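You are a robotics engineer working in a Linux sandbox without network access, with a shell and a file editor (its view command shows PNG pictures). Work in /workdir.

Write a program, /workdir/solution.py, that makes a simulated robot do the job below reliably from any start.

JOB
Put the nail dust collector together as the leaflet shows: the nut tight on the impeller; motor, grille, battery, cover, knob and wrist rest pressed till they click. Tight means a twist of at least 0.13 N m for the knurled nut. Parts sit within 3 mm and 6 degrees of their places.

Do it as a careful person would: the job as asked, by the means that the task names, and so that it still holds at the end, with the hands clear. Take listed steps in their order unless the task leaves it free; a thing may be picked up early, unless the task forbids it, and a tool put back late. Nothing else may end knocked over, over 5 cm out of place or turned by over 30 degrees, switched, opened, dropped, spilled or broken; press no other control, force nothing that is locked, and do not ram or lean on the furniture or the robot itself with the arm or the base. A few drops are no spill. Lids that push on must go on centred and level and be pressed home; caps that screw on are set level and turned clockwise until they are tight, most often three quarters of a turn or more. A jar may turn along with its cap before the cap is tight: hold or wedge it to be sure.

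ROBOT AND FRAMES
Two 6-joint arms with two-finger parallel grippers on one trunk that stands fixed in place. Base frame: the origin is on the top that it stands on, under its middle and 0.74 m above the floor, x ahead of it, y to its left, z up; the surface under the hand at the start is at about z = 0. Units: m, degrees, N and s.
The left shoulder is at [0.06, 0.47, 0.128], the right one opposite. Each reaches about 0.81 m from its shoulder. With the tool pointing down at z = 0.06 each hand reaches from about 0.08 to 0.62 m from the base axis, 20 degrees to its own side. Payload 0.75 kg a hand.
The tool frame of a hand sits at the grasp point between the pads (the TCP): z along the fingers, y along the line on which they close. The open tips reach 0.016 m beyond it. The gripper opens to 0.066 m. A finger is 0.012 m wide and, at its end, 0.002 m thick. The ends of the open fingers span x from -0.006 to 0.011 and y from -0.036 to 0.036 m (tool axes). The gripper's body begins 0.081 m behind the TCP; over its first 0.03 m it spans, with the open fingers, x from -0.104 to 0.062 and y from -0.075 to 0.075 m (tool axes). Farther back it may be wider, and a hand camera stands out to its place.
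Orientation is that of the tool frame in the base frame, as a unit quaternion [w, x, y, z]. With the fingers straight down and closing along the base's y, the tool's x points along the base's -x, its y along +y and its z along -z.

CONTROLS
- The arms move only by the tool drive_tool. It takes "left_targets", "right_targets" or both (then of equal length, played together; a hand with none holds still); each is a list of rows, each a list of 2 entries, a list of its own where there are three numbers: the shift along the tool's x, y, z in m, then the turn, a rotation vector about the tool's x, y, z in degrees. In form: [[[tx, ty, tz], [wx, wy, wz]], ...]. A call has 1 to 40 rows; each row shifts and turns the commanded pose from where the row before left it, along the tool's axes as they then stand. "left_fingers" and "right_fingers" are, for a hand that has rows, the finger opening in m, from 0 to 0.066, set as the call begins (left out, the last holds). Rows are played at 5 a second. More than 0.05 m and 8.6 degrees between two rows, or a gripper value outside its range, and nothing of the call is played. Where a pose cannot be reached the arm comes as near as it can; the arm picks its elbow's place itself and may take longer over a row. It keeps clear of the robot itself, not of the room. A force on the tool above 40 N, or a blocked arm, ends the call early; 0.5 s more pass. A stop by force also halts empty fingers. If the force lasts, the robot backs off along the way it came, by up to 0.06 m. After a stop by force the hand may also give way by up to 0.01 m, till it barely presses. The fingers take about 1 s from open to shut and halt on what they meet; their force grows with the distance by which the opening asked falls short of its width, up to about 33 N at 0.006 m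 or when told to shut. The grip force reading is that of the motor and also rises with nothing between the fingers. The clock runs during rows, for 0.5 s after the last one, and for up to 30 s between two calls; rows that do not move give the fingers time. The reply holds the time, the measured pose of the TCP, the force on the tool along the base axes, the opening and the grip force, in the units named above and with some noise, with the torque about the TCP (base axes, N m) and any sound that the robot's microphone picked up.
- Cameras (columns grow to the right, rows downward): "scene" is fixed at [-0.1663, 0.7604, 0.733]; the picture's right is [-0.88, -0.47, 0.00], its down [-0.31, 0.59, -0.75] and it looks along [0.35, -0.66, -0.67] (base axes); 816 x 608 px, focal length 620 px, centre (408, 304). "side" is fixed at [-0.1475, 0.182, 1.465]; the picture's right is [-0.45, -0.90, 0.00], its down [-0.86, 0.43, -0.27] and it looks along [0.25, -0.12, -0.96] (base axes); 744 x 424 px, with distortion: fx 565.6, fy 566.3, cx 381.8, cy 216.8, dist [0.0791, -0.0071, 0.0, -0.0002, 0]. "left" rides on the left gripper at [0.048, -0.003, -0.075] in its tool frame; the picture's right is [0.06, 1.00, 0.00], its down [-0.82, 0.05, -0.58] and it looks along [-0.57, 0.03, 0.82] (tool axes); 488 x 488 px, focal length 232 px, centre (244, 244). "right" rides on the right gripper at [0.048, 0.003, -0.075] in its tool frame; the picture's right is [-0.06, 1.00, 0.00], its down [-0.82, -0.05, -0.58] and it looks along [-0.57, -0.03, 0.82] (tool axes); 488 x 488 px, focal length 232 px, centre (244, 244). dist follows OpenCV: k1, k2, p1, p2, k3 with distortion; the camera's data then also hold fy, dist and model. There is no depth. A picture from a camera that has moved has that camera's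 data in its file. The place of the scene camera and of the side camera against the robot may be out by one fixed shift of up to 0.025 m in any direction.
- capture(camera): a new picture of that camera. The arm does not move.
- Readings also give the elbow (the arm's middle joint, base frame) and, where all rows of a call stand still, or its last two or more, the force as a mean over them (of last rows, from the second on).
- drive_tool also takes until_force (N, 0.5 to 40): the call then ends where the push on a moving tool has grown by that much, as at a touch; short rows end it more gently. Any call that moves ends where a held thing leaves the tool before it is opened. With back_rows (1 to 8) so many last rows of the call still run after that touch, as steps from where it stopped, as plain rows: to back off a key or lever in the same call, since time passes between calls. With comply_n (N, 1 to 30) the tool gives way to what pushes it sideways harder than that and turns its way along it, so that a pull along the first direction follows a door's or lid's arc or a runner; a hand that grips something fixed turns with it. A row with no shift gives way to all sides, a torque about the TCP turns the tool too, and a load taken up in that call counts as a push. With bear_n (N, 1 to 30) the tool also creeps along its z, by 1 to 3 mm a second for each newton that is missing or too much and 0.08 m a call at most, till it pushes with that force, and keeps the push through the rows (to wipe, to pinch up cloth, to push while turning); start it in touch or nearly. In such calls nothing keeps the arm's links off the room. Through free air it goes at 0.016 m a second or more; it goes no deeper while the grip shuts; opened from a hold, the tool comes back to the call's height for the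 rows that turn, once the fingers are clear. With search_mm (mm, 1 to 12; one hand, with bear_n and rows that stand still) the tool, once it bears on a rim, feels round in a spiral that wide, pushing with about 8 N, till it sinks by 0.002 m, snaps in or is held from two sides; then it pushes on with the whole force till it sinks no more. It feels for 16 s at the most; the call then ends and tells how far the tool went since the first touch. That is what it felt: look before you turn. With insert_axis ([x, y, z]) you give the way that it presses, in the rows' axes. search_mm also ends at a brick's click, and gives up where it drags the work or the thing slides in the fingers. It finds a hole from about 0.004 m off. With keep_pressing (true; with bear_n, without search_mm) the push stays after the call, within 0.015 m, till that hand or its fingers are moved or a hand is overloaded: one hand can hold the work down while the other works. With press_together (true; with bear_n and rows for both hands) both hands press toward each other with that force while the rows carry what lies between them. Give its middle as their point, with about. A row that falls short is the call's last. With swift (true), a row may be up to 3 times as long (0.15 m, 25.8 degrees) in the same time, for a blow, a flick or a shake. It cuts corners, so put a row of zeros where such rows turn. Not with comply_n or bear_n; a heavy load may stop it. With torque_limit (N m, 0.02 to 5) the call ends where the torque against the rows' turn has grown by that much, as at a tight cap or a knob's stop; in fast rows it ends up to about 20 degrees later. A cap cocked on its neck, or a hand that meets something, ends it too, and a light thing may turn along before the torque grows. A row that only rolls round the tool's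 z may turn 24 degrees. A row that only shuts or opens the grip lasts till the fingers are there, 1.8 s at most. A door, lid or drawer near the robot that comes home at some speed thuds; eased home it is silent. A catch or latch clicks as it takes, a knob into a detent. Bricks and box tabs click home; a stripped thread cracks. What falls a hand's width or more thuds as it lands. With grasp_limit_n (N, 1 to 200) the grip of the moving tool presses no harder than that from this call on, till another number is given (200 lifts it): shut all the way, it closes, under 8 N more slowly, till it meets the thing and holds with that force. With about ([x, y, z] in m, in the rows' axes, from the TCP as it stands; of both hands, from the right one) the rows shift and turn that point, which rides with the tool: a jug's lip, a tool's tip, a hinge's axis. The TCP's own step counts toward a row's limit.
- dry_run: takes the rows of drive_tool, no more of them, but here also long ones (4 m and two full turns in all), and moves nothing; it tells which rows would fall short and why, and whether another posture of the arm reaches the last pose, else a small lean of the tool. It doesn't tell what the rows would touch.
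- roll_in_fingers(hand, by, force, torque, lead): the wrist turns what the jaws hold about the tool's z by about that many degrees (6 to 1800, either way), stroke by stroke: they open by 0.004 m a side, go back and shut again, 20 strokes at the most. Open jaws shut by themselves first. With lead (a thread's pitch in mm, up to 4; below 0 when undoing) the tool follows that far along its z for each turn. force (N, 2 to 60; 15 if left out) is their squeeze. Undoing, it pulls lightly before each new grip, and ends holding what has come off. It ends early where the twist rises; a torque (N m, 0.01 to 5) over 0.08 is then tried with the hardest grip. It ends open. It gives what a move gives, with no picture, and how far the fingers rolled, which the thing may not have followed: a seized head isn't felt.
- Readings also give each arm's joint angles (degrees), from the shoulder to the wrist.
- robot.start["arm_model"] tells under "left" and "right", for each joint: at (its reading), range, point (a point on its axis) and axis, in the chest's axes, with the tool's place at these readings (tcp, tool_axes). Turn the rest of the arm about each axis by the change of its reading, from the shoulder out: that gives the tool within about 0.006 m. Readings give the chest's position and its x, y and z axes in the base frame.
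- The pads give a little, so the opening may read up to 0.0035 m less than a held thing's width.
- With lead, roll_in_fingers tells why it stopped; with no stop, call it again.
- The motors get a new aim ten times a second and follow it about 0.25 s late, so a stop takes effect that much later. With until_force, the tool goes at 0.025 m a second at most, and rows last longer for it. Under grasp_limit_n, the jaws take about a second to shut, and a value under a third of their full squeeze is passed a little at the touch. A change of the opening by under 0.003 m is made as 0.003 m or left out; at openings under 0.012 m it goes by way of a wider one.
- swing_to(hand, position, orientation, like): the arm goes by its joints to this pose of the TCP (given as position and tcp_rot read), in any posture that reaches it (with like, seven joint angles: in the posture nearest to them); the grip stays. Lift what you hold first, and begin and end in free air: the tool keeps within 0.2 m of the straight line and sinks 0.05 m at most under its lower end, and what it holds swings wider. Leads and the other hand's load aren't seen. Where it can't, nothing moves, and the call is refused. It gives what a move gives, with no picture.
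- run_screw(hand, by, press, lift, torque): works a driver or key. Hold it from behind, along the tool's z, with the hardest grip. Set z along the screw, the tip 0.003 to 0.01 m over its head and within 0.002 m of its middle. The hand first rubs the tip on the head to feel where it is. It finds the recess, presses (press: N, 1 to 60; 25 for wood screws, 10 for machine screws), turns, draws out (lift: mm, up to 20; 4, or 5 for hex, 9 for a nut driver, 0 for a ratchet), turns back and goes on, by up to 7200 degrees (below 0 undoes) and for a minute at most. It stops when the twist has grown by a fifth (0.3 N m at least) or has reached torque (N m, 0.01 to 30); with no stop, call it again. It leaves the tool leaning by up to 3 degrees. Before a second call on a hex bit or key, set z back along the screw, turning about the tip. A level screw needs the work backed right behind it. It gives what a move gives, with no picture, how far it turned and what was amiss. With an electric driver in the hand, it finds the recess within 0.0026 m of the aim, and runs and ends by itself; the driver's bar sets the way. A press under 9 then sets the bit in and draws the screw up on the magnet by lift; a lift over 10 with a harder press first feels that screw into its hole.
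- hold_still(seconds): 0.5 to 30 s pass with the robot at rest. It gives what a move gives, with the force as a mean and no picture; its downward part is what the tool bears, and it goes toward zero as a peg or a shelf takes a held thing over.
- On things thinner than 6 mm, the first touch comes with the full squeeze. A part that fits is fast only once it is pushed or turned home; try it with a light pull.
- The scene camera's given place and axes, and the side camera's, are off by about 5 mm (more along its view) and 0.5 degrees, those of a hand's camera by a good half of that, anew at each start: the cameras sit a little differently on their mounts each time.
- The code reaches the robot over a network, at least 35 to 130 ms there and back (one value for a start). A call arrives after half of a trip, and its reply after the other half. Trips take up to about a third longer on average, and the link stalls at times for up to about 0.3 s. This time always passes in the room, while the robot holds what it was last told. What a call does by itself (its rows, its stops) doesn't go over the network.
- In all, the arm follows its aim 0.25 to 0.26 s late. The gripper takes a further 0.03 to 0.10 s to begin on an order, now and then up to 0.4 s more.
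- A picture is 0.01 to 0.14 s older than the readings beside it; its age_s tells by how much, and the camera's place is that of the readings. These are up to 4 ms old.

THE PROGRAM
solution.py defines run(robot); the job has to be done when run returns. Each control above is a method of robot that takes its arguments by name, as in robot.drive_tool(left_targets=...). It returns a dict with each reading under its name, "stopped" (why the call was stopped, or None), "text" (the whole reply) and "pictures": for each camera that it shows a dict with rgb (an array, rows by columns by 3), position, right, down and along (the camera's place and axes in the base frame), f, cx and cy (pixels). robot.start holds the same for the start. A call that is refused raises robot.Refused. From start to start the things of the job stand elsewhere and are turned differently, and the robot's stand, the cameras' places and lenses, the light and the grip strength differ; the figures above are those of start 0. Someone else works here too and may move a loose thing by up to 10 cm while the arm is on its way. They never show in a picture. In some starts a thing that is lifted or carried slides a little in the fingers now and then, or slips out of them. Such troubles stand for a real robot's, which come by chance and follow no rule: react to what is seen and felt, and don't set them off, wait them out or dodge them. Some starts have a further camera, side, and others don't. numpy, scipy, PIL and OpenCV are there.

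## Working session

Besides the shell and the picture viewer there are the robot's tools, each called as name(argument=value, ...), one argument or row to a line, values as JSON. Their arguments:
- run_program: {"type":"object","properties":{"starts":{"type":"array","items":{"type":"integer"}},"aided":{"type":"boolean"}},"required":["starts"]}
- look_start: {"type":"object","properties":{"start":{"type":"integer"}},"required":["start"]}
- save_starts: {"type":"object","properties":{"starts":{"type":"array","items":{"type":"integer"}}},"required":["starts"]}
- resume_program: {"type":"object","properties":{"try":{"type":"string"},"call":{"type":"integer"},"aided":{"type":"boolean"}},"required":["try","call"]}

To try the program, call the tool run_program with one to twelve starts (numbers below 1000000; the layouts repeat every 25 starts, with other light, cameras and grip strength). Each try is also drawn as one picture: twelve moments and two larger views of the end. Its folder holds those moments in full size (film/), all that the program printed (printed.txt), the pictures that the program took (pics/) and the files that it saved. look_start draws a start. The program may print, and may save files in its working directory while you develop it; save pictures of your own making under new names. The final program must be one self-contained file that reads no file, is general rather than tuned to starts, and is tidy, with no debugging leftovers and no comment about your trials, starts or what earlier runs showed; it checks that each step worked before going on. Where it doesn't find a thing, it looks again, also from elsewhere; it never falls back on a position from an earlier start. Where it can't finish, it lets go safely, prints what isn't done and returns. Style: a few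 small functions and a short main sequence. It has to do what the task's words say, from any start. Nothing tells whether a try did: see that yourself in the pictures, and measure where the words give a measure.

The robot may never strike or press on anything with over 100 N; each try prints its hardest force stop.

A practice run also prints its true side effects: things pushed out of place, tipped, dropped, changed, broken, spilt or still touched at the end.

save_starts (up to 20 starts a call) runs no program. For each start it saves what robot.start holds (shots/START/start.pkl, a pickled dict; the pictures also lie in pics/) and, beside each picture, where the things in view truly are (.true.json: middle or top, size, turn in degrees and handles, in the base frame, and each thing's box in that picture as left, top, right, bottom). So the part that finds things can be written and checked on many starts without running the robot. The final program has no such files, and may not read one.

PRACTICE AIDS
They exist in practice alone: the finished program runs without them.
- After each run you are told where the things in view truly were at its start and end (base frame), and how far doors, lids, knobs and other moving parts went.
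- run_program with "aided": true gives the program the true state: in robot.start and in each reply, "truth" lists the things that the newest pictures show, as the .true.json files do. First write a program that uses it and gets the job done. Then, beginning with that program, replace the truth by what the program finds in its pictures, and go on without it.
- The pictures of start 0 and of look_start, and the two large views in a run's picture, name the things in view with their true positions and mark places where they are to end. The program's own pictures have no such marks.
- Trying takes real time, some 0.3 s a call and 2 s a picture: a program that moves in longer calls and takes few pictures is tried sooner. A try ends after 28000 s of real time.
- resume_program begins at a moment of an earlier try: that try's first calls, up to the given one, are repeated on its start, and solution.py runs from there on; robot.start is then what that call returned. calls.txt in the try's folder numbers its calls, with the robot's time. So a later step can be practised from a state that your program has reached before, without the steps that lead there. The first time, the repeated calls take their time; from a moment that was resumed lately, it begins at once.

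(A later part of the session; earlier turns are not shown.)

```bash
cd /workdir && cat src/a_geo.py src/b_parts.py src/c_arm.py
```

```text
"""Puts the nail dust collector together with two arms and their hand cameras.

Lengths are in mm, poses are 4x4 matrices in the base frame, joint angles are in radians.
"""
import itertools
from collections import namedtuple
from contextlib import suppress
from dataclasses import dataclass, replace
from functools import lru_cache

import cv2
import numpy as np
from numpy.linalg import inv, norm
from scipy.optimize import least_squares
from scipy.spatial.transform import Rotation

X, Y, Z = np.eye(3)
DEG = np.pi / 180
DOWN = np.diag([-1.0, 1.0, -1.0, 1.0])


# ---------------------------------------------------------------- geometry

def pose(position=(0, 0, 0), rotation=np.eye(3)):
    matrix = np.eye(4)
    matrix[:3, :3], matrix[:3, 3] = rotation, position
    return matrix


def twist(vector):
    """The pose made of a shift and a rotation vector."""
    return pose(vector[:3], cv2.Rodrigues(np.array(vector[3:], float))[0])


def untwist(matrix):
    return np.r_[matrix[:3, 3], Rotation.from_matrix(matrix[:3, :3]).as_rotvec()]


def turn(axis, degrees):
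    return twist(np.r_[0, 0, 0, axis * degrees * DEG])


def at(x=0.0, y=0.0, z=0.0, yaw=0.0):
    return pose((x, y, z)) @ turn(Z, yaw)


def apply(matrix, points):
    return points @ matrix[:3, :3].T + matrix[:3, 3]


def heading(vector):
    return np.arctan2(vector[1], vector[0]) / DEG


def gap(start, goal):
    """The shift and the turn from one pose to another, along the base axes."""
    return np.r_[goal[:3, 3] - start[:3, 3], untwist(goal @ inv(start))[3:]]


def spread(shift, degrees):
    """Six standard deviations from those of the shift and of the turn."""
    return np.r_[np.ones(3) * shift, np.ones(3) * degrees * DEG]


def box(a, b, z0, z1, r=0.0, x=0.0, y=0.0, soft=0.0):
    """An upright prism with the half sides a and b, the corner radius r and rims of the radius soft."""
    return x, y, a, b, r, z0, z1, soft


def disc(r, z0, z1, x=0.0, y=0.0):
    return box(r, r, z0, z1, r, x, y)


def distance(prism, points):
    def corner(u, v, r):
        return np.hypot(np.maximum(u + r, 0), np.maximum(v + r, 0)) + np.minimum(np.maximum(u, v) + r, 0) - r

    x, y, a, b, r, z0, z1, soft = prism
    side = corner(np.abs(points[..., 0] - x) - a, np.abs(points[..., 1] - y) - b, r)
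    return corner(side, np.maximum(z0 - points[..., 2], points[..., 2] - z1), soft)


def corners_of(prism):
    """Points that span a prism."""
    x, y, a, b, r, z0, z1, _ = prism
    ring = np.array([turn(Z, angle)[:2, 0] for angle in range(15, 360, 30)])
    return np.array([(u, v, z) for u, v in (x, y) + np.sign(ring) * (a - r, b - r) + r * ring for z in (z0, z1)])


def line(start, end, count):
    """Edge samples along a line: rows of a point and a direction."""
    start, end = np.array(start, float), np.array(end, float)
    points = start + np.outer((np.arange(count) + 0.5) / count, end - start)
    return np.c_[points, np.tile((end - start) / norm(end - start), (count, 1))]


def rim(prism, z, step):
    """Edge samples round a prism at the height z."""
    x, y, a, b, r = prism[:5]
    corners = np.array([(a - r, b - r, 0), (r - a, b - r, 0), (r - a, r - b, 0), (a - r, r - b, 0)]) + (x, y, z)
    samples = []
    for k, (corner, following) in enumerate(zip(corners, np.roll(corners, -1, 0))):
        count = round(r * np.pi / 2 / step)
        angle = (k + (np.arange(count) + 0.5) / max(count, 1)) * np.pi / 2
        out = np.c_[np.cos(angle), np.sin(angle), 0 * angle]
        samples.append(np.c_[corner + r * out, np.cross(Z, out)])
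        out = r * turn(Z, 90 * k + 90)[:3, 0]
        if norm(following - corner) > 1:
            samples.append(line(corner + out, following + out, max(1, int(norm(following - corner) / step))))
    return np.vstack(samples)


def moved(matrix, samples):
    return np.c_[apply(matrix, samples[:, :3]), samples[:, 3:] @ matrix[:3, :3].T]


class Shape:
    """Prisms less hollows, with the edges and the round walls that show in a picture.

    Each wall is a disc and the frame that it stands in. Blanks are parts of another colour.
    """

    def __init__(self, solids, edges, hollows=(), walls=(), blanks=()):
        self.solids, self.edges, self.hollows, self.walls, self.blanks = solids, np.vstack(edges), hollows, walls, blanks
        self.hulls = np.array([corners_of(solid) for solid in solids])
        self.radius = max(np.hypot(abs(x) + a - r, abs(y) + b - r) + r for x, y, a, b, r, *_ in solids)

    def distance(self, points):
        result = np.min([distance(solid, points) for solid in self.solids], 0)
        for hollow in self.hollows:
            result = np.maximum(result, -distance(hollow, points))
        return result

    def outline(self, eye):
        """The edges and, as seen from the eye, the flanks of the round walls."""
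        samples = [self.edges]
        for (x, y, r, _, _, z0, z1, _), frame in self.walls:
            towards = apply(inv(frame), eye)[:2] - (x, y)
            half = np.arccos(min(1, r / norm(towards))) / DEG
            for angle in heading(towards) + np.array([half, -half]):
                foot = (x, y, 0) + r * turn(Z, angle)[:3, 0]
                samples.append(moved(frame, line(foot + z0 * Z, foot + z1 * Z, int(np.clip((z1 - z0) / 2, 2, 30)))))
        return np.vstack(samples)


# ---------------------------------------------------------------- the kit

WELL, BAY, SHAFT, PEGS = (-20.1, 30.05), (-2.1, -71.2), (-69.0, -71.0), (71.0, 0.0)


def housing_shape():
    body, bay = box(95, 105, 3, 69, 7.5), box(35.7, 19.7, 40, 99, 0, *BAY)
    recess, tray = box(67.2, 67.2, 61, 99, 0, *WELL), box(63.2, 63.2, 46.2, 99, 0, *WELL)
    well, seat = disc(57.9, 12, 99, *WELL), box(16.8, 16.8, 5, 99, 0, *WELL)
    pins = [disc(3, 69, 80, *SHAFT), disc(4, 69, 81, PEGS[0], -60), disc(4, 69, 81, PEGS[0], 60)]
    edges = [rim(body, 69, 7), rim(body, 3, 14), rim(recess, 69, 9), rim(bay, 69, 7),
             rim(well, 46.2, 10), rim(well, 12, 10), rim(seat, 11.5, 6)]
    edges += [rim(box(3, 3, 0, 0, 0, WELL[0], WELL[1] + y), 5, 6) for y in (-8, 8)]
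    return Shape([body, *pins], edges, [recess, tray, well, seat, bay])


def leaflet_shape(lean=153):
    steps = [box(95 - k * lean / 16, 210, 0, 33 * k + 33, 0, 95 + k * lean / 16, 0) for k in range(8)]
    corners = [(0, -210, 0), (0, 210, 0), (lean, 210, 265), (lean, -210, 265)]
    return Shape(steps, [line(corners[k - 1], corners[k], 25) for k in range(4)])


def motor_shape(a=16, t=5):
    plate, can, lid, shaft = box(a, a, 0, t), disc(14.8, t, 16.4), disc(14, 16.4, 17.8), disc(3, 17.8, 39.4)
    edges = [rim(plate, 0, 3), rim(plate, t, 3), rim(can, t, 4), rim(can, 16.4, 3), rim(lid, 17.8, 3), rim(shaft, 17.8, 2.4),
             rim(disc(2.2, 0, 0), 39.4, 2), *(line((x, y, 0), (x, y, t), 2) for x in (a, -a) for y in (a, -a))]
    return Shape([plate, can, lid, shaft], edges, walls=[(can, at()), (shaft, at())])


def impeller_shape(r=51.65, t=2, hub=11.7, hole=3.25):
    plate, boss = disc(r, 0, t), disc(hub, t, 12)
    return Shape([plate, boss], [rim(plate, t, 5), rim(boss, 12, 2.5), rim(disc(hole, 0, 12), 12, 1.5)])


def nut_shape(top=11.38, r=11.75, hole=3.25):
    return Shape([disc(top, 0, 9)], [rim(disc(top, 0, 9), 9, 2), rim(disc(hole, 0, 9), 9, 1.5), rim(disc(r, 0, 9), 0, 3)])


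def filter_shape(a=62.5, t=13, inner=57.35, bar=3.95, r=8.6):
    frame, knob = box(a, a, 0, t), disc(r, t, 26)
    panes = [box((inner - bar) / 2, inner, -1, t + 0.1, 0, side * (inner + bar) / 2) for side in (1, -1)]
    return Shape([frame, knob], [rim(frame, t, 5), rim(frame, 0, 9), rim(knob, 26, 2.5), *(rim(p, t, 7) for p in panes)],
                 blanks=panes)


def grille_shape(a=66.5, t=5, inner=59.7, r=16.45):
    frame, knob = box(a, a, 0, t), disc(r, t, 17)
    return Shape([frame, knob], [rim(frame, t, 5), rim(frame, 0, 9), rim(box(inner, inner, 0, t), t, 7), rim(knob, 17, 3)])


def block_shape(a, b, h, r):
    body = box(a, b, 0, h, r)
    return Shape([body], [rim(body, h, 3), rim(body, 0, 4)])


def knob_shape(top=11.1, r=11.8, h=14.8):
    return Shape([disc(top, 0, h)], [rim(disc(top, 0, h), h, 2), rim(disc(r, 0, h), 0, 3)], walls=[(disc(r, 1, h - 3), at())])


def rest_shape(a=92, b=19, h=13, r=8):
    """A cushion: all of its edges are rounded, so that only their flanks show."""
    walls = [(disc(r, r - w, w - r, i * (u - r), j * (v - r)), at(z=h) @ frame) for i in (1, -1) for j in (1, -1)
             for u, v, w, frame in ((a, b, h, at()), (h, b, a, turn(Y, 90)), (a, h, b, turn(X, 90)))]
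    core = [rim(box(a - r - 1, b - r - 1, 0, 0), z, 8) for z in (1.5, 2 * h - 1.5)]
    return Shape([box(a, b, 0, 2 * h, r, soft=r)], core, walls=walls)


@dataclass
class Lie:
    """One way in which a thing can lie on the table."""
    levels: tuple  # two heights between which its plan stays the same
    period: float  # the turn after which it looks the same, 0 if it is round
    poses: tuple = (at(),)  # the poses that it may have then, the usual one first
    rightings: tuple = ()  # holds after which it falls upright: the fingertips' pose, their width, its lean when let go
    shifts: tuple = ()  # holds that only take it to another place
    odds: float = 1.0  # less for a way that is rare


@dataclass
class Thing:
    """Something on the table, with all that is needed to find it, hold it and fit it."""
    name: str
    shape: Shape
    colour: tuple  # ranges of red over green, blue over green and brightness, in logs against the table
    lies: list
    width: float = 0.0  # between the fingers
    grip: float = 0.0  # height of the fingertips over its foot
    seat: np.ndarray = None  # its pose in the housing
    entry: float = 0.0  # how far over its seat it meets its guide
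    sunk: float = 0.0  # how far over its seat its foot stays at most when it is lowered into that
    clicks: bool = True
    round: bool = True  # the fingers may take it from any side
    holes: tuple = ()  # where along it there are holes in its foot, if only they tell its foot from its top
    place: np.ndarray = None  # its pose as last seen
    sure: float = 0.0  # how sure the last search was of that
    trace: np.ndarray = None  # the point where it was last known to be
    inverted: bool = False

    def footing(self):
        """How it lies, and the frame that it lies on."""
        ways = [(lie, body) for lie in self.lies for body in lie.poses]
        lie, body = max(ways, key=lambda way: way[1][2, :3] @ self.place[2, :3])
        return lie, self.place @ inv(body)

    def upright(self):
        return self.place[2, 2] > 0.9 and not self.inverted

    def aloft(self):
        """Whether it lies on something other than the table."""
        return self.footing()[1][2, 3] > 6

    def sits(self, place, goal):
        """Whether, at this place, all of its foot is down in the guide that leads to the goal."""
        way = inv(goal) @ place
        return norm(way[:2, 3]) < 3 and apply(way, self.shape.edges[:, :3] * (1, 1, 0))[:, 2].max() < self.sunk


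ANY = (-9, 9)
WHITE, METAL = ((0.11, 0.36), (-0.03, 0.2), (-0.9, 9)), ((0.09, 0.36), (-0.01, 0.3), ANY)
GREY, MINT = ((0.06, 0.36), (0.04, 0.3), (-9, 0.1)), ((-0.1, 0.12), (-0.05, 0.16), (0.1, 9))
DARK = (0.0, 0.4), (-0.05, 0.35), (-9, -0.2)
ORANGE, BRASS = ((0.6, 9), (-9, -0.2), ANY), ((0.1, 0.62), (-9, -0.1), ANY)
BLUE, GREEN, PINK = ((-9, 0.05), (0.22, 9), ANY), ((-9, -0.11), (-9, 0.05), ANY), ((0.38, 9), (-0.05, 0.45), ANY)


def motor_on_its_side():
    """It rests on its can or on its shaft, and is taken by its plate or, where there is no room for that, by its shaft."""
    def hold(z, yaw, tilt, depth=7):
        return at(z=z, yaw=yaw) @ turn(Y, tilt) @ at(z=-depth)

    poses = [at(-9, 0, 21.4) @ turn(Y, 119.2) @ turn(Z, roll) for roll in (0, 11, -11, 22, -22)]
    rightings = [(hold(5, yaw, tilt), 29, turn(Y, lean)) for yaw, tilt, lean in
                 ((0, -64, 14), (0, -79, 29), (0, -90, 40), (180, 49, 14), (180, 64, 29), (180, 77, 40))]
    shifts = [(hold(5, yaw, side + tilt), 29, turn(Y, 94)) for yaw, side in ((0, -94), (180, 94)) for tilt in (0, -20, 20)]
    shifts += [(hold(30, roll, tilt - 94, 4), 6, turn(Y, 104)) for tilt in (0, -20, 20) for roll in (0, 25, -25)]
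    return Lie((15, 15), 360, (at(-12, 0, 16.4) @ turn(Y, 94.4), *poses), rightings, shifts)


def rest_lies():
    """Flat, whence it is turned over by standing it on its far end, or on its side."""
    hands = [turn(Z, yaw) @ turn(Y, tilt) for yaw in (0, 180) for tilt in (0, -20, 20)]
    flips = [(at(-72 * end, 0, 10) @ turn(Y, -tilt * end) @ turn(Z, yaw), 38, at(-80 * end) @ turn(Y, 108 * end))
             for end in (1, -1) for yaw in (0, 180) for tilt in (54, 45)]
    flat = Lie((6, 20), 180, rightings=flips, shifts=[(at(z=8) @ hand, 38, at()) for hand in hands])
    poses = [at(z=19.5) @ turn(X, lean) @ at(z=-13) for lean in (90, 65, 115)]
    rolls = [(at(0, 8, 13) @ turn(X, -90) @ hand, 26, turn(X, 32)) for hand in hands]
    return [flat, Lie((8, 30), 180, poses, rolls, odds=0.6)]


def kit():
    return [
        Thing("housing", housing_shape(), WHITE, [Lie((5, 67), 360)]),
        Thing("leaflet", leaflet_shape(), WHITE, [Lie((0, 1), 360)]),
        Thing("motor", motor_shape(), METAL, [motor_on_its_side(), Lie((2, 7), 90)], 29, 9, at(*WELL, 6), 6, 3.5),
        Thing("impeller", impeller_shape(), ORANGE, [Lie((0, 3), 0)], 23.4, 4.5, at(*WELL, 24), 22, 18, clicks=False),
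        Thing("nut", nut_shape(), BRASS, [Lie((2, 8), 0)], 24, 2, at(*WELL, 36), 10, 10, clicks=False),
        Thing("filter", filter_shape(), BLUE, [Lie((12, 12), 180)], 17.2, 15.5, at(*WELL, 49), 15, 6, clicks=False),
        Thing("grille", grille_shape(), GREY, [Lie((2, 5), 90)], 32.9, 7.5, at(*WELL, 64), 5, 3.5),
        Thing("battery", block_shape(34.8, 18.6, 42, 1), GREEN, [Lie((4, 40), 180)], 38, 33.5, at(*BAY, 40), 29, 20, round=False),
        Thing("cover", block_shape(38.5, 22.5, 16, 3), MINT, [Lie((15, 15), 180)], 45, 4, at(*BAY, 70), 12, 8, round=False),
        Thing("knob", knob_shape(), METAL, [Lie((3, 14), 0)], 24, 4, at(*SHAFT, 70), 11, 7),
        Thing("rest", rest_shape(), PINK, rest_lies(), 38, 6, at(*PEGS, 70, 90), 11, 6, round=False, holes=(-60, 60)),
    ]


def fixture_shape():
    """The robot's own post and the feet of its arms."""
    pole = [disc(22, z, z + 25, -0.33 * (z - 88)) for z in range(100, 500, 25)]
    feet = [prism for y in (470, -470)
            for prism in (disc(106, 0, 25, 60, y), box(80, 70, 0, 60, 0, -60, y), disc(72, 0, 170, 60, y))]
    return Shape([disc(50, 0, 60), disc(33, 0, 105), *pole, *feet], [np.zeros((0, 6))])


# ---------------------------------------------------------------- arms

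JOINTS = [0, 1, 3, 4, 5, 6]
BAND = np.array([0.28, 0.45, 0.3, 0.15, 0.18, 0.15]) * DEG
STIFFNESS = np.array([1.0, 3.6, 3.8, 0.5, 1.2, 0.17]) * 1000 / DEG
RUN_UP = np.array([0.9, -1.8, -1.6, 1.4, 1.4, 1.4]) * DEG
GRAIN = spread(0.1, 0.01)
STILL = [[0, 0, 0], [0, 0, 0]]
OPEN, TIPS = 66.0, 15.5
PALM, GUARD = box(23, 56, -200, -40), 124  # the robot keeps this box on its hand so far from the axis of its shoulder


class Failure(Exception):
    """A step that did not work."""


class GiveUp(Exception):
    """Something that another try would not mend."""


def camera_pose(picture):
    axes = Rotation.from_matrix(np.c_[picture["right"], picture["down"], picture["along"]])
    return pose(np.array(picture["position"]) * 1000, axes.as_matrix())


class Arm:
    """One arm. A joint truly stands at its reading plus an offset, and trails its aim by
    a bias and by the dead band of its friction; both are allowed for in every move."""

    def __init__(self, robot, side):
        self.robot, self.side, self.heard = robot, side, ""
        model, chest = robot.start["arm_model"][side], np.array(robot.start["chest position"])
        self.q0 = np.radians(model["at"])[JOINTS]
        self.limits = np.radians(model["range"])[JOINTS]
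        self.pivots = (np.array(model["point"])[JOINTS] + chest) * 1000
        self.axes = np.array([axis / norm(axis) for axis in np.array(model["axis"])[JOINTS]])
        rotation = Rotation.from_matrix(np.transpose(model["tool_axes"])).as_matrix()
        self.tool0 = pose((model["tcp"] + chest) * 1000, rotation)
        self.clockwise = np.sign(self.tool0[:3, 2] @ self.axes[5])
        self.mount = inv(self.tool0) @ camera_pose(robot.start["pictures"][side])
        self.offset, self.bias = np.zeros(6), np.zeros(6)
        self.hue = self.load = self.grip = self.width = None
        self.read(robot.start)
        self.aim, self.excess = self.q.copy(), np.eye(4)

    @property
    def tool(self):
        return self.forward(self.q + self.offset)

    def chain(self, q):
        """The tool's pose at these joint angles, and its Jacobian."""
        link, axes, pivots = np.eye(4), [], []
        for axis, pivot, angle in zip(self.axes, self.pivots, q - self.q0):
            axes.append(link[:3, :3] @ axis)
            pivots.append(apply(link, pivot))
            rotation = cv2.Rodrigues(axis * angle)[0]
            link = link @ pose(pivot - rotation @ pivot, rotation)
        tool = link @ self.tool0
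        return tool, np.c_[np.cross(axes, tool[:3, 3] - np.array(pivots)), axes].T

    def forward(self, q):
        return self.chain(q)[0]

    def inverse(self, goal, q):
        """The joint angles near q that put the tool at the goal, or None."""
        for _ in range(30):
            tool, jacobian = self.chain(q)
            error = gap(tool, goal)
            if np.abs(error / spread(0.003, 0.001)).max() < 1:
                return q
            step = np.linalg.solve(jacobian.T @ jacobian + 1e-5 * np.eye(6), jacobian.T @ error)
            q = q + step * min(1, 0.5 / np.abs(step).max())
        return None

    def bearing(self, point):
        return heading(point[:2] - self.pivots[0, :2])

    def posture(self, goal):
        """Joint readings that reach the goal well within the arm's limits, or None."""
        wrist = apply(goal, -200 * Z)
        if not 170 < norm(wrist - self.pivots[1]) < 598:
            return None
        q = np.radians([0.0, 0, 80, 0, 90, 0])
        q[0] = (self.bearing(wrist) - self.bearing(self.forward(q)[:3, 3])) * DEG * self.axes[0, 2]
        tool, jacobian = self.chain(q)
        q[5] = gap(tool, goal)[3:] @ jacobian[3:, 5]
        q = self.inverse(goal, q)
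        if q is None:
            return None
        q = (q - self.offset + np.pi) % (2 * np.pi) - np.pi
        inside = (q > self.limits[:, 0] + 4 * DEG).all() and (q < self.limits[:, 1] - 4 * DEG).all()
        shoulder = apply(inv(self.forward(q)), np.array([(*self.pivots[0, :2], z) for z in (60, 85, 110, 132)]))
        clear = distance(PALM, shoulder).min() > GUARD
        return q if inside and clear and abs(q[3]) < 100 * DEG and q[4] > 12 * DEG else None

    def read(self, reply):
        w, x, y, z = reply[self.side + "_tcp_rot"]
        tool = pose(np.array(reply[self.side + "_position"]) * 1000, Rotation.from_quat([x, y, z, w]).as_matrix())
        angles = np.radians(reply[self.side + "_joint angles"])[JOINTS]
        q = self.inverse(tool, angles)
        self.q = angles if q is None else q
        self.opening = reply[self.side + "_width"] * 1000
        self.squeeze, self.force = reply[self.side + "_grip_force"], reply[self.side + "_ft_force"]
        self.torque = reply[self.side + "_wrist_torque"][2]
        self.heard += reply.get("heard") or ""
        self.reply = reply  #dev

    def drive(self, rows, opening=None, squeeze=200, pushing=False, **options):
        """Plays rows and tells whether they ran to their end. Unless they push or feel for something, they have to."""
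        feeling = pushing or bool(options)
        options[self.side + "_targets"] = rows
        if opening is not None:
            options.update({self.side + "_fingers": float(np.clip(opening, 0, OPEN)) / 1000, "grasp_limit_n": squeeze})
        reply = self.robot.drive_tool(**options)
        self.read(reply)
        if not reply["stopped"] and "out of reach" not in reply["text"]:
            return True
        self.aim = self.q.copy()
        if feeling:
            return False
        if self.load and "left the tool" in (reply["stopped"] or ""):
            self.lose()
        raise Failure(f"the {self.side} arm was held up")

    def lose(self):
        self.load.trace = self.tool[:3, 3]
        self.load.place = self.load = None
        raise Failure("it slipped out of the fingers")

    def play(self, aims, rest=1, **options):
        """Leads the commanded pose through these joint aims. The robot rounds each row; the next makes up for it."""
        rows = []
        for aim in aims:
            step = gap(self.forward(self.aim), self.forward(aim))
            parts = 1 + int(max(norm(step[:3]) / 45, norm(step[3:]) / DEG / 8.3))
            for q in np.linspace(self.aim, aim, parts + 1)[1:]:
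                wanted = inv(self.forward(self.aim) @ self.excess) @ self.forward(q)
                step = np.round(untwist(wanted) / GRAIN) * GRAIN
                rows.append((step / spread(1000, 1)).round(4).reshape(2, 3).tolist())
                self.aim, self.excess = q, inv(wanted) @ twist(step)
        rows += [STILL] * rest
        return all(self.drive(rows[k:k + 40], **options) for k in range(0, len(rows), 40))

    def follow(self, path, learn=1.0, **options):
        """Takes the joints through these readings and learns so much of their bias from it."""
        aims, aim, last, way = [], self.q + self.bias, self.q, np.zeros(6)
        for q in path:
            moving = np.abs(q - last) > 0.01 * DEG
            way = np.where(moving, np.sign(q - last), way)
            aim = np.where(moving, q + self.bias + way * BAND, aim)
            last = np.where(moving, q, last)
            aims.append(aim)
        swept = np.ptp([self.q, *path], axis=0) > 2.5 * BAND
        if not self.play(aims, **options):
            return False
        miss = path[-1] - self.q
        bias = self.bias + learn * miss * (swept | (np.abs(miss) > 2 * BAND))
        self.bias = np.clip(bias, -1.2 * DEG, 1.2 * DEG)
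        self.aim = self.aim + self.bias - bias
        return True

    def trace(self, tools, **options):
        """Takes the tool through these poses."""
        q, path = self.q + self.offset, []
        for tool in tools:
            q = self.inverse(tool, q)
            if q is None:
                raise Failure(f"it is out of the {self.side} arm's reach")
            path.append(q - self.offset)
        return self.follow(path, **options)

    def ramp(self, start, end, stride=32):
        """Joint readings from start to end, one a row, eased in and out."""
        poses = [self.forward(q) for q in np.linspace(start, end, 9)]
        steps = np.array([gap(a, b) for a, b in zip(poses, poses[1:])])
        rows = 8 * max(norm(steps[:, :3], axis=1).max() / stride, norm(steps[:, 3:], axis=1).max() / DEG / 7)
        speed = np.r_[0.3, 0.7, np.ones(int(rows)), 0.6, 0.3, 0.1] if rows > 1 else np.array([0.7, 0.3])
        return [start + share * (end - start) for share in np.cumsum(speed) / speed.sum()]

    def straight(self, goal, stride=12, **options):
        """Moves the tool along a straight line."""
        start, step = self.tool, gap(self.tool, goal)
        speed = np.r_[0.5, np.ones(int(max(norm(step[:3]) / stride, norm(step[3:]) / DEG / 4))), 0.6, 0.35, 0.2, 0.1]
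        self.trace([pose(start[:3, 3] + share * step[:3], (twist(share * step) @ start)[:3, :3])
                    for share in np.cumsum(speed) / speed.sum()], **options)

    def levers(self, grip):
        """The Jacobian of the frame at grip in the tool."""
        tool, jacobian = self.chain(self.q + self.offset)
        jacobian[:3] += np.cross(jacobian[3:].T, tool[:3, :3] @ grip[:3, 3]).T
        return jacobian

    def settle(self, goal, near, grip=np.eye(4), over=0.0):
        """Brings the frame at grip so high over the goal that the shoulder alone would lower it there.

        Gives the number of steps that it took.
        """
        for steps in range(12):
            jacobian = self.levers(grip)
            swing = jacobian[:, 1] / jacobian[2, 1]
            error = gap(self.tool @ grip, goal) + over * swing
            rest = error - error[2] * swing
            if norm(error[:3]) > 12 or norm(error[3:]) > 4 * DEG:
                self.straight(at(z=over) @ goal @ inv(grip))
            elif norm(rest[:2]) > 2 + near or abs(error[2]) > 1.5 + near or norm(rest[3:5]) > (0.6 + near / 2) * DEG:
                self.nudge(np.linalg.solve(jacobian, error))
            elif norm(rest[:2]) > near or abs(rest[5]) > 0.7 * near * DEG:
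                step = np.linalg.solve(jacobian[[0, 1, 5], 3:], rest[[0, 1, 5]])
                self.shake(np.r_[0, 0, 0, step * (np.abs(step) > 0.17 * near * DEG)])
            else:
                break
        return steps

    def shake(self, step):
        """A finer step still: the joints swing to and fro and come to rest in the middle of their dead band."""
        goal, moving = self.q + step, step != 0
        self.play([goal + self.bias + swing * DEG * moving for swing in (1.3, -1.1, 0.9, -0.7, 0.5, -0.3, 0)])
        self.bias = self.bias + 0.4 * moving * (goal - self.q)

    def dip(self, depth):
        """Lowers the tool by the shoulder alone, so that no other joint slips."""
        step = np.eye(6)[1] * depth / -self.levers(np.eye(4))[2, 1]
        self.follow([self.q + share * step for share in (0.3, 0.6, 0.85, 1)], 0)

    def nudge(self, step):
        """A step so small that the joints would stick: they take a run-up from above."""
        self.follow([self.q + step + share * RUN_UP * (step != 0) for share in (1, 0.75, 0.5, 0.3, 0.15, 0.05, 0)], 0.6)

    def sink_to(self, height):
        """Shifts the shoulder's aim on till the fingertips are at this height."""
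        for _ in range(4):
            miss = apply(self.tool, TIPS * Z)[2] - height
            if abs(miss) > 1.2 and self.force[2] < 8:
                step = np.eye(6)[1] * miss / -self.levers(at(z=TIPS))[2, 1]
                self.play([self.aim + step / 2, self.aim + step])

    def lead(self, force):
        """How far each aim has to lead its joint for the fingertips to push with this force."""
        return force @ self.levers(at(z=TIPS))[:3] / STIFFNESS

    def push(self, force):
        """Adds this force to its push and eases off again."""
        shares = 0.3, 0.55, 0.75, 0.9, 1, 1, 1, 0.6, 0.2, 0
        self.play(self.aim + np.outer(shares, self.lead(force)), pushing=True)

    def feel_round(self, force):
        """Bears down and searches for a way in; a stop on force then takes the push off."""
        way = self.tool[:3, :3].T @ (at(yaw=self.bearing(self.tool[:3, 3])) @ turn(Y, 10))[:3, :3] @ -Z
        if self.drive([STILL] * 15, bear_n=force, insert_axis=way.tolist(), search_mm=2.5):
            self.drive([[(way * 0.004).tolist(), [0, 0, 0]]] * 10, until_force=0.5)

    def rolled(self, aim, degrees):
        """The aim with the hand rolled to this angle, clockwise."""
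        return np.r_[aim[:5], self.clockwise * degrees * DEG]

    def fingers(self, opening, squeeze=200):
        self.drive([STILL] * (3 if abs(opening - self.opening) < 16 else 6), opening, squeeze)

    def look(self):
        reply = self.robot.capture(camera=self.side)
        self.heard += reply.get("heard") or ""
        return View(self, reply["pictures"][self.side])
```

```bash
cd /workdir && cat src/d_see.py src/e_find.py
```

```text
# ---------------------------------------------------------------- seeing

FINGER = np.array([(16.9, 21.9, -28.5), (8.75, 0.07, 15.5), (-1.6, 0, 15.5), (-26.3, 6.9, -52.5)])
STEPS = np.r_[1:10, 10:40:2, 40:140:3]


def sample(image, pixels, blend=cv2.INTER_LINEAR):
    pixels = np.asarray(pixels, np.float32)
    return cv2.remap(image, pixels[..., 0], pixels[..., 1], blend)


class View:
    """A picture of a hand camera with the posture that it was taken in."""

    def __init__(self, arm, picture):
        self.arm, self.q, self.opening, self.rgb = arm, arm.q.copy(), arm.opening, picture["rgb"]
        self.focal, self.centre = picture["f"], np.array([picture["cx"], picture["cy"]]) - 0.5
        self.free = self.mask()

    @property
    @lru_cache(2)
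    def soft(self):
        return cv2.GaussianBlur(np.float32(self.rgb), (0, 0), 0.7)

    @property
    @lru_cache(2)
    def light(self):
        return cv2.GaussianBlur(np.float32((np.arange(256) / 255) ** 2.2)[self.rgb], (0, 0), 0.7)

    @property
    def tint(self):
        """Logs of red over green, of blue over green and of green."""
        return cv2.transform(np.log(self.soft + 6), np.float32([(1, -1, 0), (0, -1, 1), (0, 1, 0)]))

    @property
    def tool(self):
        return self.arm.forward(self.q + self.arm.offset)

    @property
    def camera(self):
        return self.tool @ self.arm.mount

    def project(self, points):
        """Pixels of points that are given in the camera's frame."""
        return points[..., :2] / np.maximum(points[..., 2:], 1) * self.focal + self.centre

    def mask(self):
        """1 where the picture is clear of its border and of the fingers."""
        free = np.zeros(self.rgb.shape[:2], np.uint8)
        free[3:-12, 3:-3] = 1
        for side in (1, -1):
            corners = (FINGER + Y * self.opening / 2) * (1, side, 1)
            back, top, tip, inner = self.project(apply(inv(self.arm.mount), corners))
            knee = top + (back - top) * min(1, (15 + self.opening ** 2 / 60) / (back - top)[1])
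            foot = tip + 2 * (inner - tip)
            corners = np.int32([knee, top, tip, foot, foot + (side * 600, 0), knee + (side * 600, 0)])
            cv2.fillPoly(free, [corners], 0)
            cv2.polylines(free, [corners], True, 0, 7)
        return free.astype(np.float32)

    def normals(self, samples):
        pixels = self.project(samples[:, :3])
        along = self.project(samples[:, :3] + 0.1 * samples[:, 3:]) - pixels
        along /= norm(along, axis=1, keepdims=True) + 1e-9
        return pixels, along[:, ::-1] * (1, -1)

    def profile(self, image, pixels, normals, steps, blend=cv2.INTER_LINEAR):
        """The change of colour across edges, at these steps along their normals."""
        spots = pixels[:, None] + normals[:, None] * steps[..., None]
        along = normals[:, None, ::-1] * (-1.5, 1.5)
        values = sum(sample(image, spots + k * along, blend) for k in (-1, 0, 1)) / 3
        return values[:, 2:] - values[:, :-2]

    def edges(self, samples, reach, faint):
        """For edge samples in the camera's frame: the edges found, their normals and weights."""
        pixels, normals = self.normals(samples)
        steps = np.arange(-reach - 1, reach + 1.1, 0.5)
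        change = norm(self.profile(self.soft, pixels, normals, steps[None]), axis=2) / np.sqrt(3)
        peaks = change[:, 1:-1] * (change[:, 1:-1] >= np.maximum(np.maximum(change[:, 2:], change[:, :-2]), faint))
        best = (np.sqrt(peaks) * np.exp(-1.4 * (steps[2:-2] / reach) ** 2)).argmax(1)
        strength, offset = peaks[np.arange(len(peaks)), best], steps[2:-2][best]
        for _ in range(2):
            slope = self.profile(self.light, pixels, normals, offset[:, None] + np.arange(-2, 3), cv2.INTER_CUBIC)
            a, b, c = (slope * slope[:, 1:2]).sum(2).T
            offset = offset + np.clip(0.5 * (a - c) / np.minimum(a - 2 * b + c, -1e-9), -0.7, 0.7)
        return pixels + normals * offset[:, None], normals, np.minimum(strength, 12) / 12

    def grain(self, blur):
        """A map of the direction of the edges, as the cosine and sine of twice its angle."""
        u, v = (cv2.Sobel(self.soft, cv2.CV_32F, *order, scale=1 / 8) for order in ((1, 0), (0, 1)))
        uu, vv, uv = (u * u).mean(2), (v * v).mean(2), (u * v).mean(2)
        weight = self.free / np.sqrt((uu + vv + 4) * (uu + vv + 60))
        return cv2.GaussianBlur(np.dstack([(uu - vv) * weight, 2 * uv * weight]), (0, 0), blur)

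    def visible(self, shape, place, others=()):
        """The edge samples of a shape that are not seen end-on and that neither it, the others nor the fingers hide."""
        camera = self.camera
        samples = shape.outline(apply(inv(place), camera[:3, 3]))
        samples = samples[sample(self.free, self.project(apply(inv(camera) @ place, samples[None, :, :3])))[0] > 0.9]
        if not len(samples):
            return samples
        points = apply(place, samples[:, :3])
        rays = camera[:3, 3] - points
        rays /= norm(rays, axis=1, keepdims=True)
        trail = points[:, None] + rays[:, None] * STEPS[:, None]
        seen = shape.distance(apply(inv(place), trail)).min(1) > -0.1
        seen &= np.abs((rays @ place[:3, :3] * samples[:, 3:]).sum(1)) < 0.92
        for other, other_place in others:
            if other.distance(apply(inv(other_place), trail[::8, ::4])).min() < 30:
                seen &= other.distance(apply(inv(other_place), trail[:, 3:])).min(1) > 1.2
        return samples[seen]


def refine(view, samples, frame, slack, x, reaches, faint=2.0):
    """Draws edge samples, given in a frame, onto the picture's edges by a twist x of that frame.

    Gives the twist and the share of the samples that came to lie on an edge; less if the edges of one direction miss.
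    """
    to_camera = inv(view.camera) @ frame
    for reach in reaches:
        found, normals, weight = view.edges(moved(to_camera @ twist(x), samples), reach, faint)
        noise = 0.3 + 0.15 * reach ** 1.3
        for _ in range(4):
            local = apply(twist(x), samples[:, :3])
            points = apply(to_camera, local)
            miss = ((view.project(points) - found) * normals).sum(1)
            depth = np.maximum(points[:, 2:], 1)
            pull = np.c_[normals, -(normals * points[:, :2]).sum(1) / depth[:, 0]] * view.focal / depth
            pull = pull @ to_camera[:3, :3]
            jacobian = np.c_[pull, np.cross(local - x[:3], pull)]
            weighted = jacobian.T * weight / (noise ** 2 + (2 * miss) ** 2)
            x = x - np.linalg.solve(weighted @ jacobian + np.diag(slack ** -2), weighted @ miss + x / slack ** 2)
    hits = np.sqrt(weight) * np.exp(-(miss / 0.9) ** 2)
    worst = np.linalg.eigvals(np.linalg.solve(normals.T @ normals + 0.01 * np.eye(2), normals.T * hits @ normals)).real.min()
    return x, min(hits.mean(), 2 * worst)


def guesses(view, samples, frame, slack, count):
    """The few distinct twists within the slack that put most samples on edges."""
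    to_camera = inv(view.camera) @ frame
    twists = np.random.default_rng(0).uniform(-2, 2, (2000, 6)) * slack
    turned = Rotation.from_rotvec(twists[:, 3:]).as_matrix() @ samples[:, :3].T
    pixels = view.project(apply(to_camera, turned.transpose(0, 2, 1) + twists[:, None, :3]))
    u, v = view.normals(moved(to_camera, samples))[1].T
    score = (sample(view.grain(1.5), pixels) * np.c_[u * u - v * v, 2 * u * v]).sum((1, 2))
    for _ in range(count):
        best = score.argmax()
        yield twists[best]
        score[norm(pixels - pixels[best], axis=2).mean(1) < 3] = -np.inf


def fit(view, shape, frame, slack, body=np.eye(4), others=(), enough=0.25):
    """Fits a shape that lies near frame @ body; the slack is along the frame's axes.

    Gives its pose and how well it matches, from 0 to 1; less if not enough of its edges show.
    """
    samples = moved(body, view.visible(shape, frame @ body, others))
    if len(samples) < 12:
        return frame @ body, 0.0
    starts = [np.zeros(6), *guesses(view, samples, frame, slack, 4)]
    x = max((refine(view, samples, frame, slack, x, (6, 4, 3, 2)) for x in starts), key=lambda r: r[1])[0]
    samples = moved(body, view.visible(shape, frame @ twist(x) @ body, others))
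    if len(samples) < 12:
        return frame @ body, 0.0
    x, match = refine(view, samples, frame, slack, x, (3, 2, 2))
    return frame @ twist(x) @ body, match * min(1, len(samples) / len(shape.edges) / enough)


def fit_mount(view):
    """Finds where the camera truly sits on the hand, from the open fingers in its picture."""
    half = np.vstack([line(*FINGER[:2], 20)[5:-1], line(*FINGER[1:3], 7)[2:-2], line(*FINGER[2:], 20)[1:-4]])
    half[:, 1] += view.opening / 2
    samples = moved(inv(view.arm.mount), np.r_[half, half * (1, -1, 1, 1, -1, 1)])
    x, match = refine(view, samples, view.camera, spread(3, 0.3), np.zeros(6), (22, 16, 10, 6, 4, 3, 2), faint=6)
    return view.arm.mount @ inv(twist(x)), match


# ---------------------------------------------------------------- finding

CELL = 2.0
TABLE = ((260, 0), (440, 680))
FAINT, SURE = 0.04, 0.1  # a find between these may be something else
Found = namedtuple("Found", "place match sure")


def trust(view, others=()):
    """How much each pixel tells about the table: most when it is near and straight below, nothing where others hide it."""
    camera, free, (rows, columns) = np.float32(view.camera), view.free.copy(), view.free.shape
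    for shape, place in others:
        for hull in np.int32(view.project(apply(inv(camera) @ place, shape.hulls))):
            cv2.fillConvexPoly(free, cv2.convexHull(hull), 0)
    u = np.float32((np.arange(columns) - view.centre[0]) / view.focal)
    v = np.float32((np.arange(rows) - view.centre[1]) / view.focal)[:, None]
    steep = np.maximum(-(u * camera[2, 0] + v * camera[2, 1] + camera[2, 2]) / np.sqrt(1 + u * u + v * v) - 0.4, 0)
    return free * (steep * 300 / camera[2, 3]) ** 2


def from_above(view, image, z, area):
    """The image laid onto a level plane; rows run along x and columns along y."""
    (x, y), (a, b) = area
    to_camera = inv(view.camera) @ at(x - a, y - b, z)
    lens = np.c_[np.eye(3)[:, :2] * view.focal, (*view.centre, 1)]
    warp = lens @ (to_camera[:3, [1, 0, 3]] * (CELL, CELL, 1))
    return cv2.warpPerspective(image, warp, (int(2 * b / CELL), int(2 * a / CELL)),
                               flags=cv2.WARP_INVERSE_MAP | cv2.INTER_LINEAR)


def table_hue(views):
    """The table's colour in these pictures of one camera: the commonest there."""
    hues = np.vstack([view.tint[trust(view) > 0.05][::7, :2] for view in views])
    hue = np.percentile(hues, 35, axis=0)
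    for _ in range(10):
        hue = hues[norm(hues - hue, axis=1) < 0.06].mean(0)
    return hue


def likeness(view, colour):
    """From 0 to 1, how well each pixel fits the colour."""
    tint = view.tint
    some = tint[::4, ::4][view.free[::4, ::4] > 0]
    table = norm(some[:, :2] - view.arm.hue, axis=1) < 0.06
    zero = (*view.arm.hue, np.median(some[table if table.sum() > 20 else ..., 2]))
    result = 1
    for channel, origin, (low, high), blur in zip(cv2.split(tint), zero, colour, (0.08, 0.08, 0.8)):
        channel = channel - np.float32(origin)
        result = result * np.clip(0.5 + np.minimum(channel - low, high - channel) / blur, 0, 1)
    return result


def room_among(others, points):
    return np.min([shape.distance(apply(inv(place), points)) for shape, place in others], 0)


def stencils(thing, lie, yaw):
    """The thing's plan and a ring round it, each with a sum of 1."""
    half = int(thing.shape.radius / CELL) + 12
    steps = np.arange(-half, half + 1) * CELL
    points = np.dstack(np.meshgrid(steps, steps, np.mean(lie.levels), indexing="ij"))
    points = apply(inv(at(yaw=yaw) @ lie.poses[0]), points)
    outer = np.min([distance(solid, points) for solid in thing.shape.solids], 0)
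    plan = np.all([outer < 0] + [distance(blank, points) > 0 for blank in thing.shape.blanks], 0)
    ring = (outer > 1.5) & (outer < 10)
    return np.float32(plan / plan.sum()), np.float32(ring / ring.sum())


def candidates(views, thing, lie, area, others, height=0):
    """Places in the area where the thing's colour fills its plan, the best first, with their scores."""
    seen = weight = 0
    for view in views:
        image = np.dstack([likeness(view, thing.colour), trust(view, () if height else others)])
        low, high = (from_above(view, image, height + z, area) for z in lie.levels)
        like, trusted = cv2.split(np.minimum(low, high))
        seen, weight = seen + like * trusted, weight + trusted
    maps = np.dstack([seen, weight]) / (weight[..., None] + 0.01)
    yaws = np.arange(0, max(lie.period, 1), 10)
    score = []
    for yaw in yaws:
        plan, ring = (cv2.filter2D(maps, -1, stencil, borderType=cv2.BORDER_CONSTANT)
                      for stencil in stencils(thing, lie, yaw))
        score.append(plan[..., 0] / (plan[..., 1] * 0.7 + 0.3) - (ring[..., 0] + 0.02) / (ring[..., 1] + 0.02))
    score = np.array(score)
    points = np.dstack([*np.indices(weight.shape), 0 * weight]) * CELL + np.r_[np.subtract(*area), height + 7]
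    if others:
        score[:, room_among(others, points) < 6] = 0
    if height:
        score[:, room_among(others, points - 10 * Z) > max(0, thing.shape.radius - 25)] = 0
    while score.max() > 0.12:
        k, *cell = np.unravel_index(score.argmax(), score.shape)
        spot = points[*cell]
        yield at(*spot[:2], height, yaws[k]), score[k, *cell] * lie.odds
        alike = np.abs((yaws - yaws[k] + lie.period / 2) % max(lie.period, 1) - lie.period / 2) < 35
        score[alike[:, None, None] & (norm(points - spot, axis=2) < 10 + thing.shape.radius / 2)] = 0


def best_views(views, shape, place, others):
    """The two views that show most of the shape from near and from above."""
    def worth(view):
        ray = view.camera[:3, 3] - place[:3, 3]
        return len(view.visible(shape, place, others)) * (ray[2] / norm(ray)) ** 2 / norm(ray)
    return sorted(sorted(views, key=lambda view: norm(view.camera[:2, 3] - place[:2, 3]))[:10], key=worth)[:-3:-1]


def fit_lie(view, thing, lie, frame, slack, others):
    """Fits the thing in each pose of this lie; gives the usual one unless another is clearly better."""
    fits = [fit(view, thing.shape, frame, slack, body, others) for body in lie.poses]
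    return max(fits, key=lambda found: found[1] + 0.07 * (found is fits[0]))


def locate(views, thing, area, others, height=0):
    """Finds the thing, lying at about this height, by its colour and then by its edges."""
    best = Found(None, 0.0, 0.0)
    slack = spread(4, 5) if height else spread((4, 4, 2), (0.5, 0.5, 5))
    for lie in thing.lies:
        for frame, score in itertools.islice(candidates(views, thing, lie, area, others, height), 2 if height else 6):
            if score * 0.8 <= best.sure:
                break
            for view in best_views(views, thing.shape, frame @ lie.poses[0], others):
                place, match = fit_lie(view, thing, lie, frame, slack, others)
                best = max(best, Found(place, match, score * match ** 2), key=lambda found: found.sure)
                if not 0.25 < match < 0.7:
                    break
    return best


def colour_at(view, image, points):
    return sample(image, view.project(apply(inv(view.camera), points[None])))[0]


def locate_in_well(view, thing, floor, others):
    """Finds the motor by its edges alone, since it mirrors the housing; unlike its empty seat, they are dark."""
    slack = spread((18, 18, 1), (1, 1, 6))
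    fits = [fit(view, thing.shape, floor @ at(yaw=yaw), slack, body, others)
            for lie in thing.lies for body in lie.poses[:2] for yaw in range(0, lie.period, 20)]
    place, match = max(fits, key=lambda found: found[1])
    dark = colour_at(view, likeness(view, DARK), apply(place, thing.shape.edges[:, :3])).mean()
    return Found(place, match, dark * match ** 2)


def shows_holes(view, thing):
    """Whether the holes in the thing's foot face upward."""
    rows = [np.array([(x + step, 0, thing.shape.hulls[..., 2].max()) for step in (0, -13, 13)]) for x in thing.holes]
    greens = [colour_at(view, view.soft[..., 1] * view.free, apply(thing.place, row)) for row in rows]
    return any(0 < hole < 0.6 * min(beside) for hole, *beside in greens)
```

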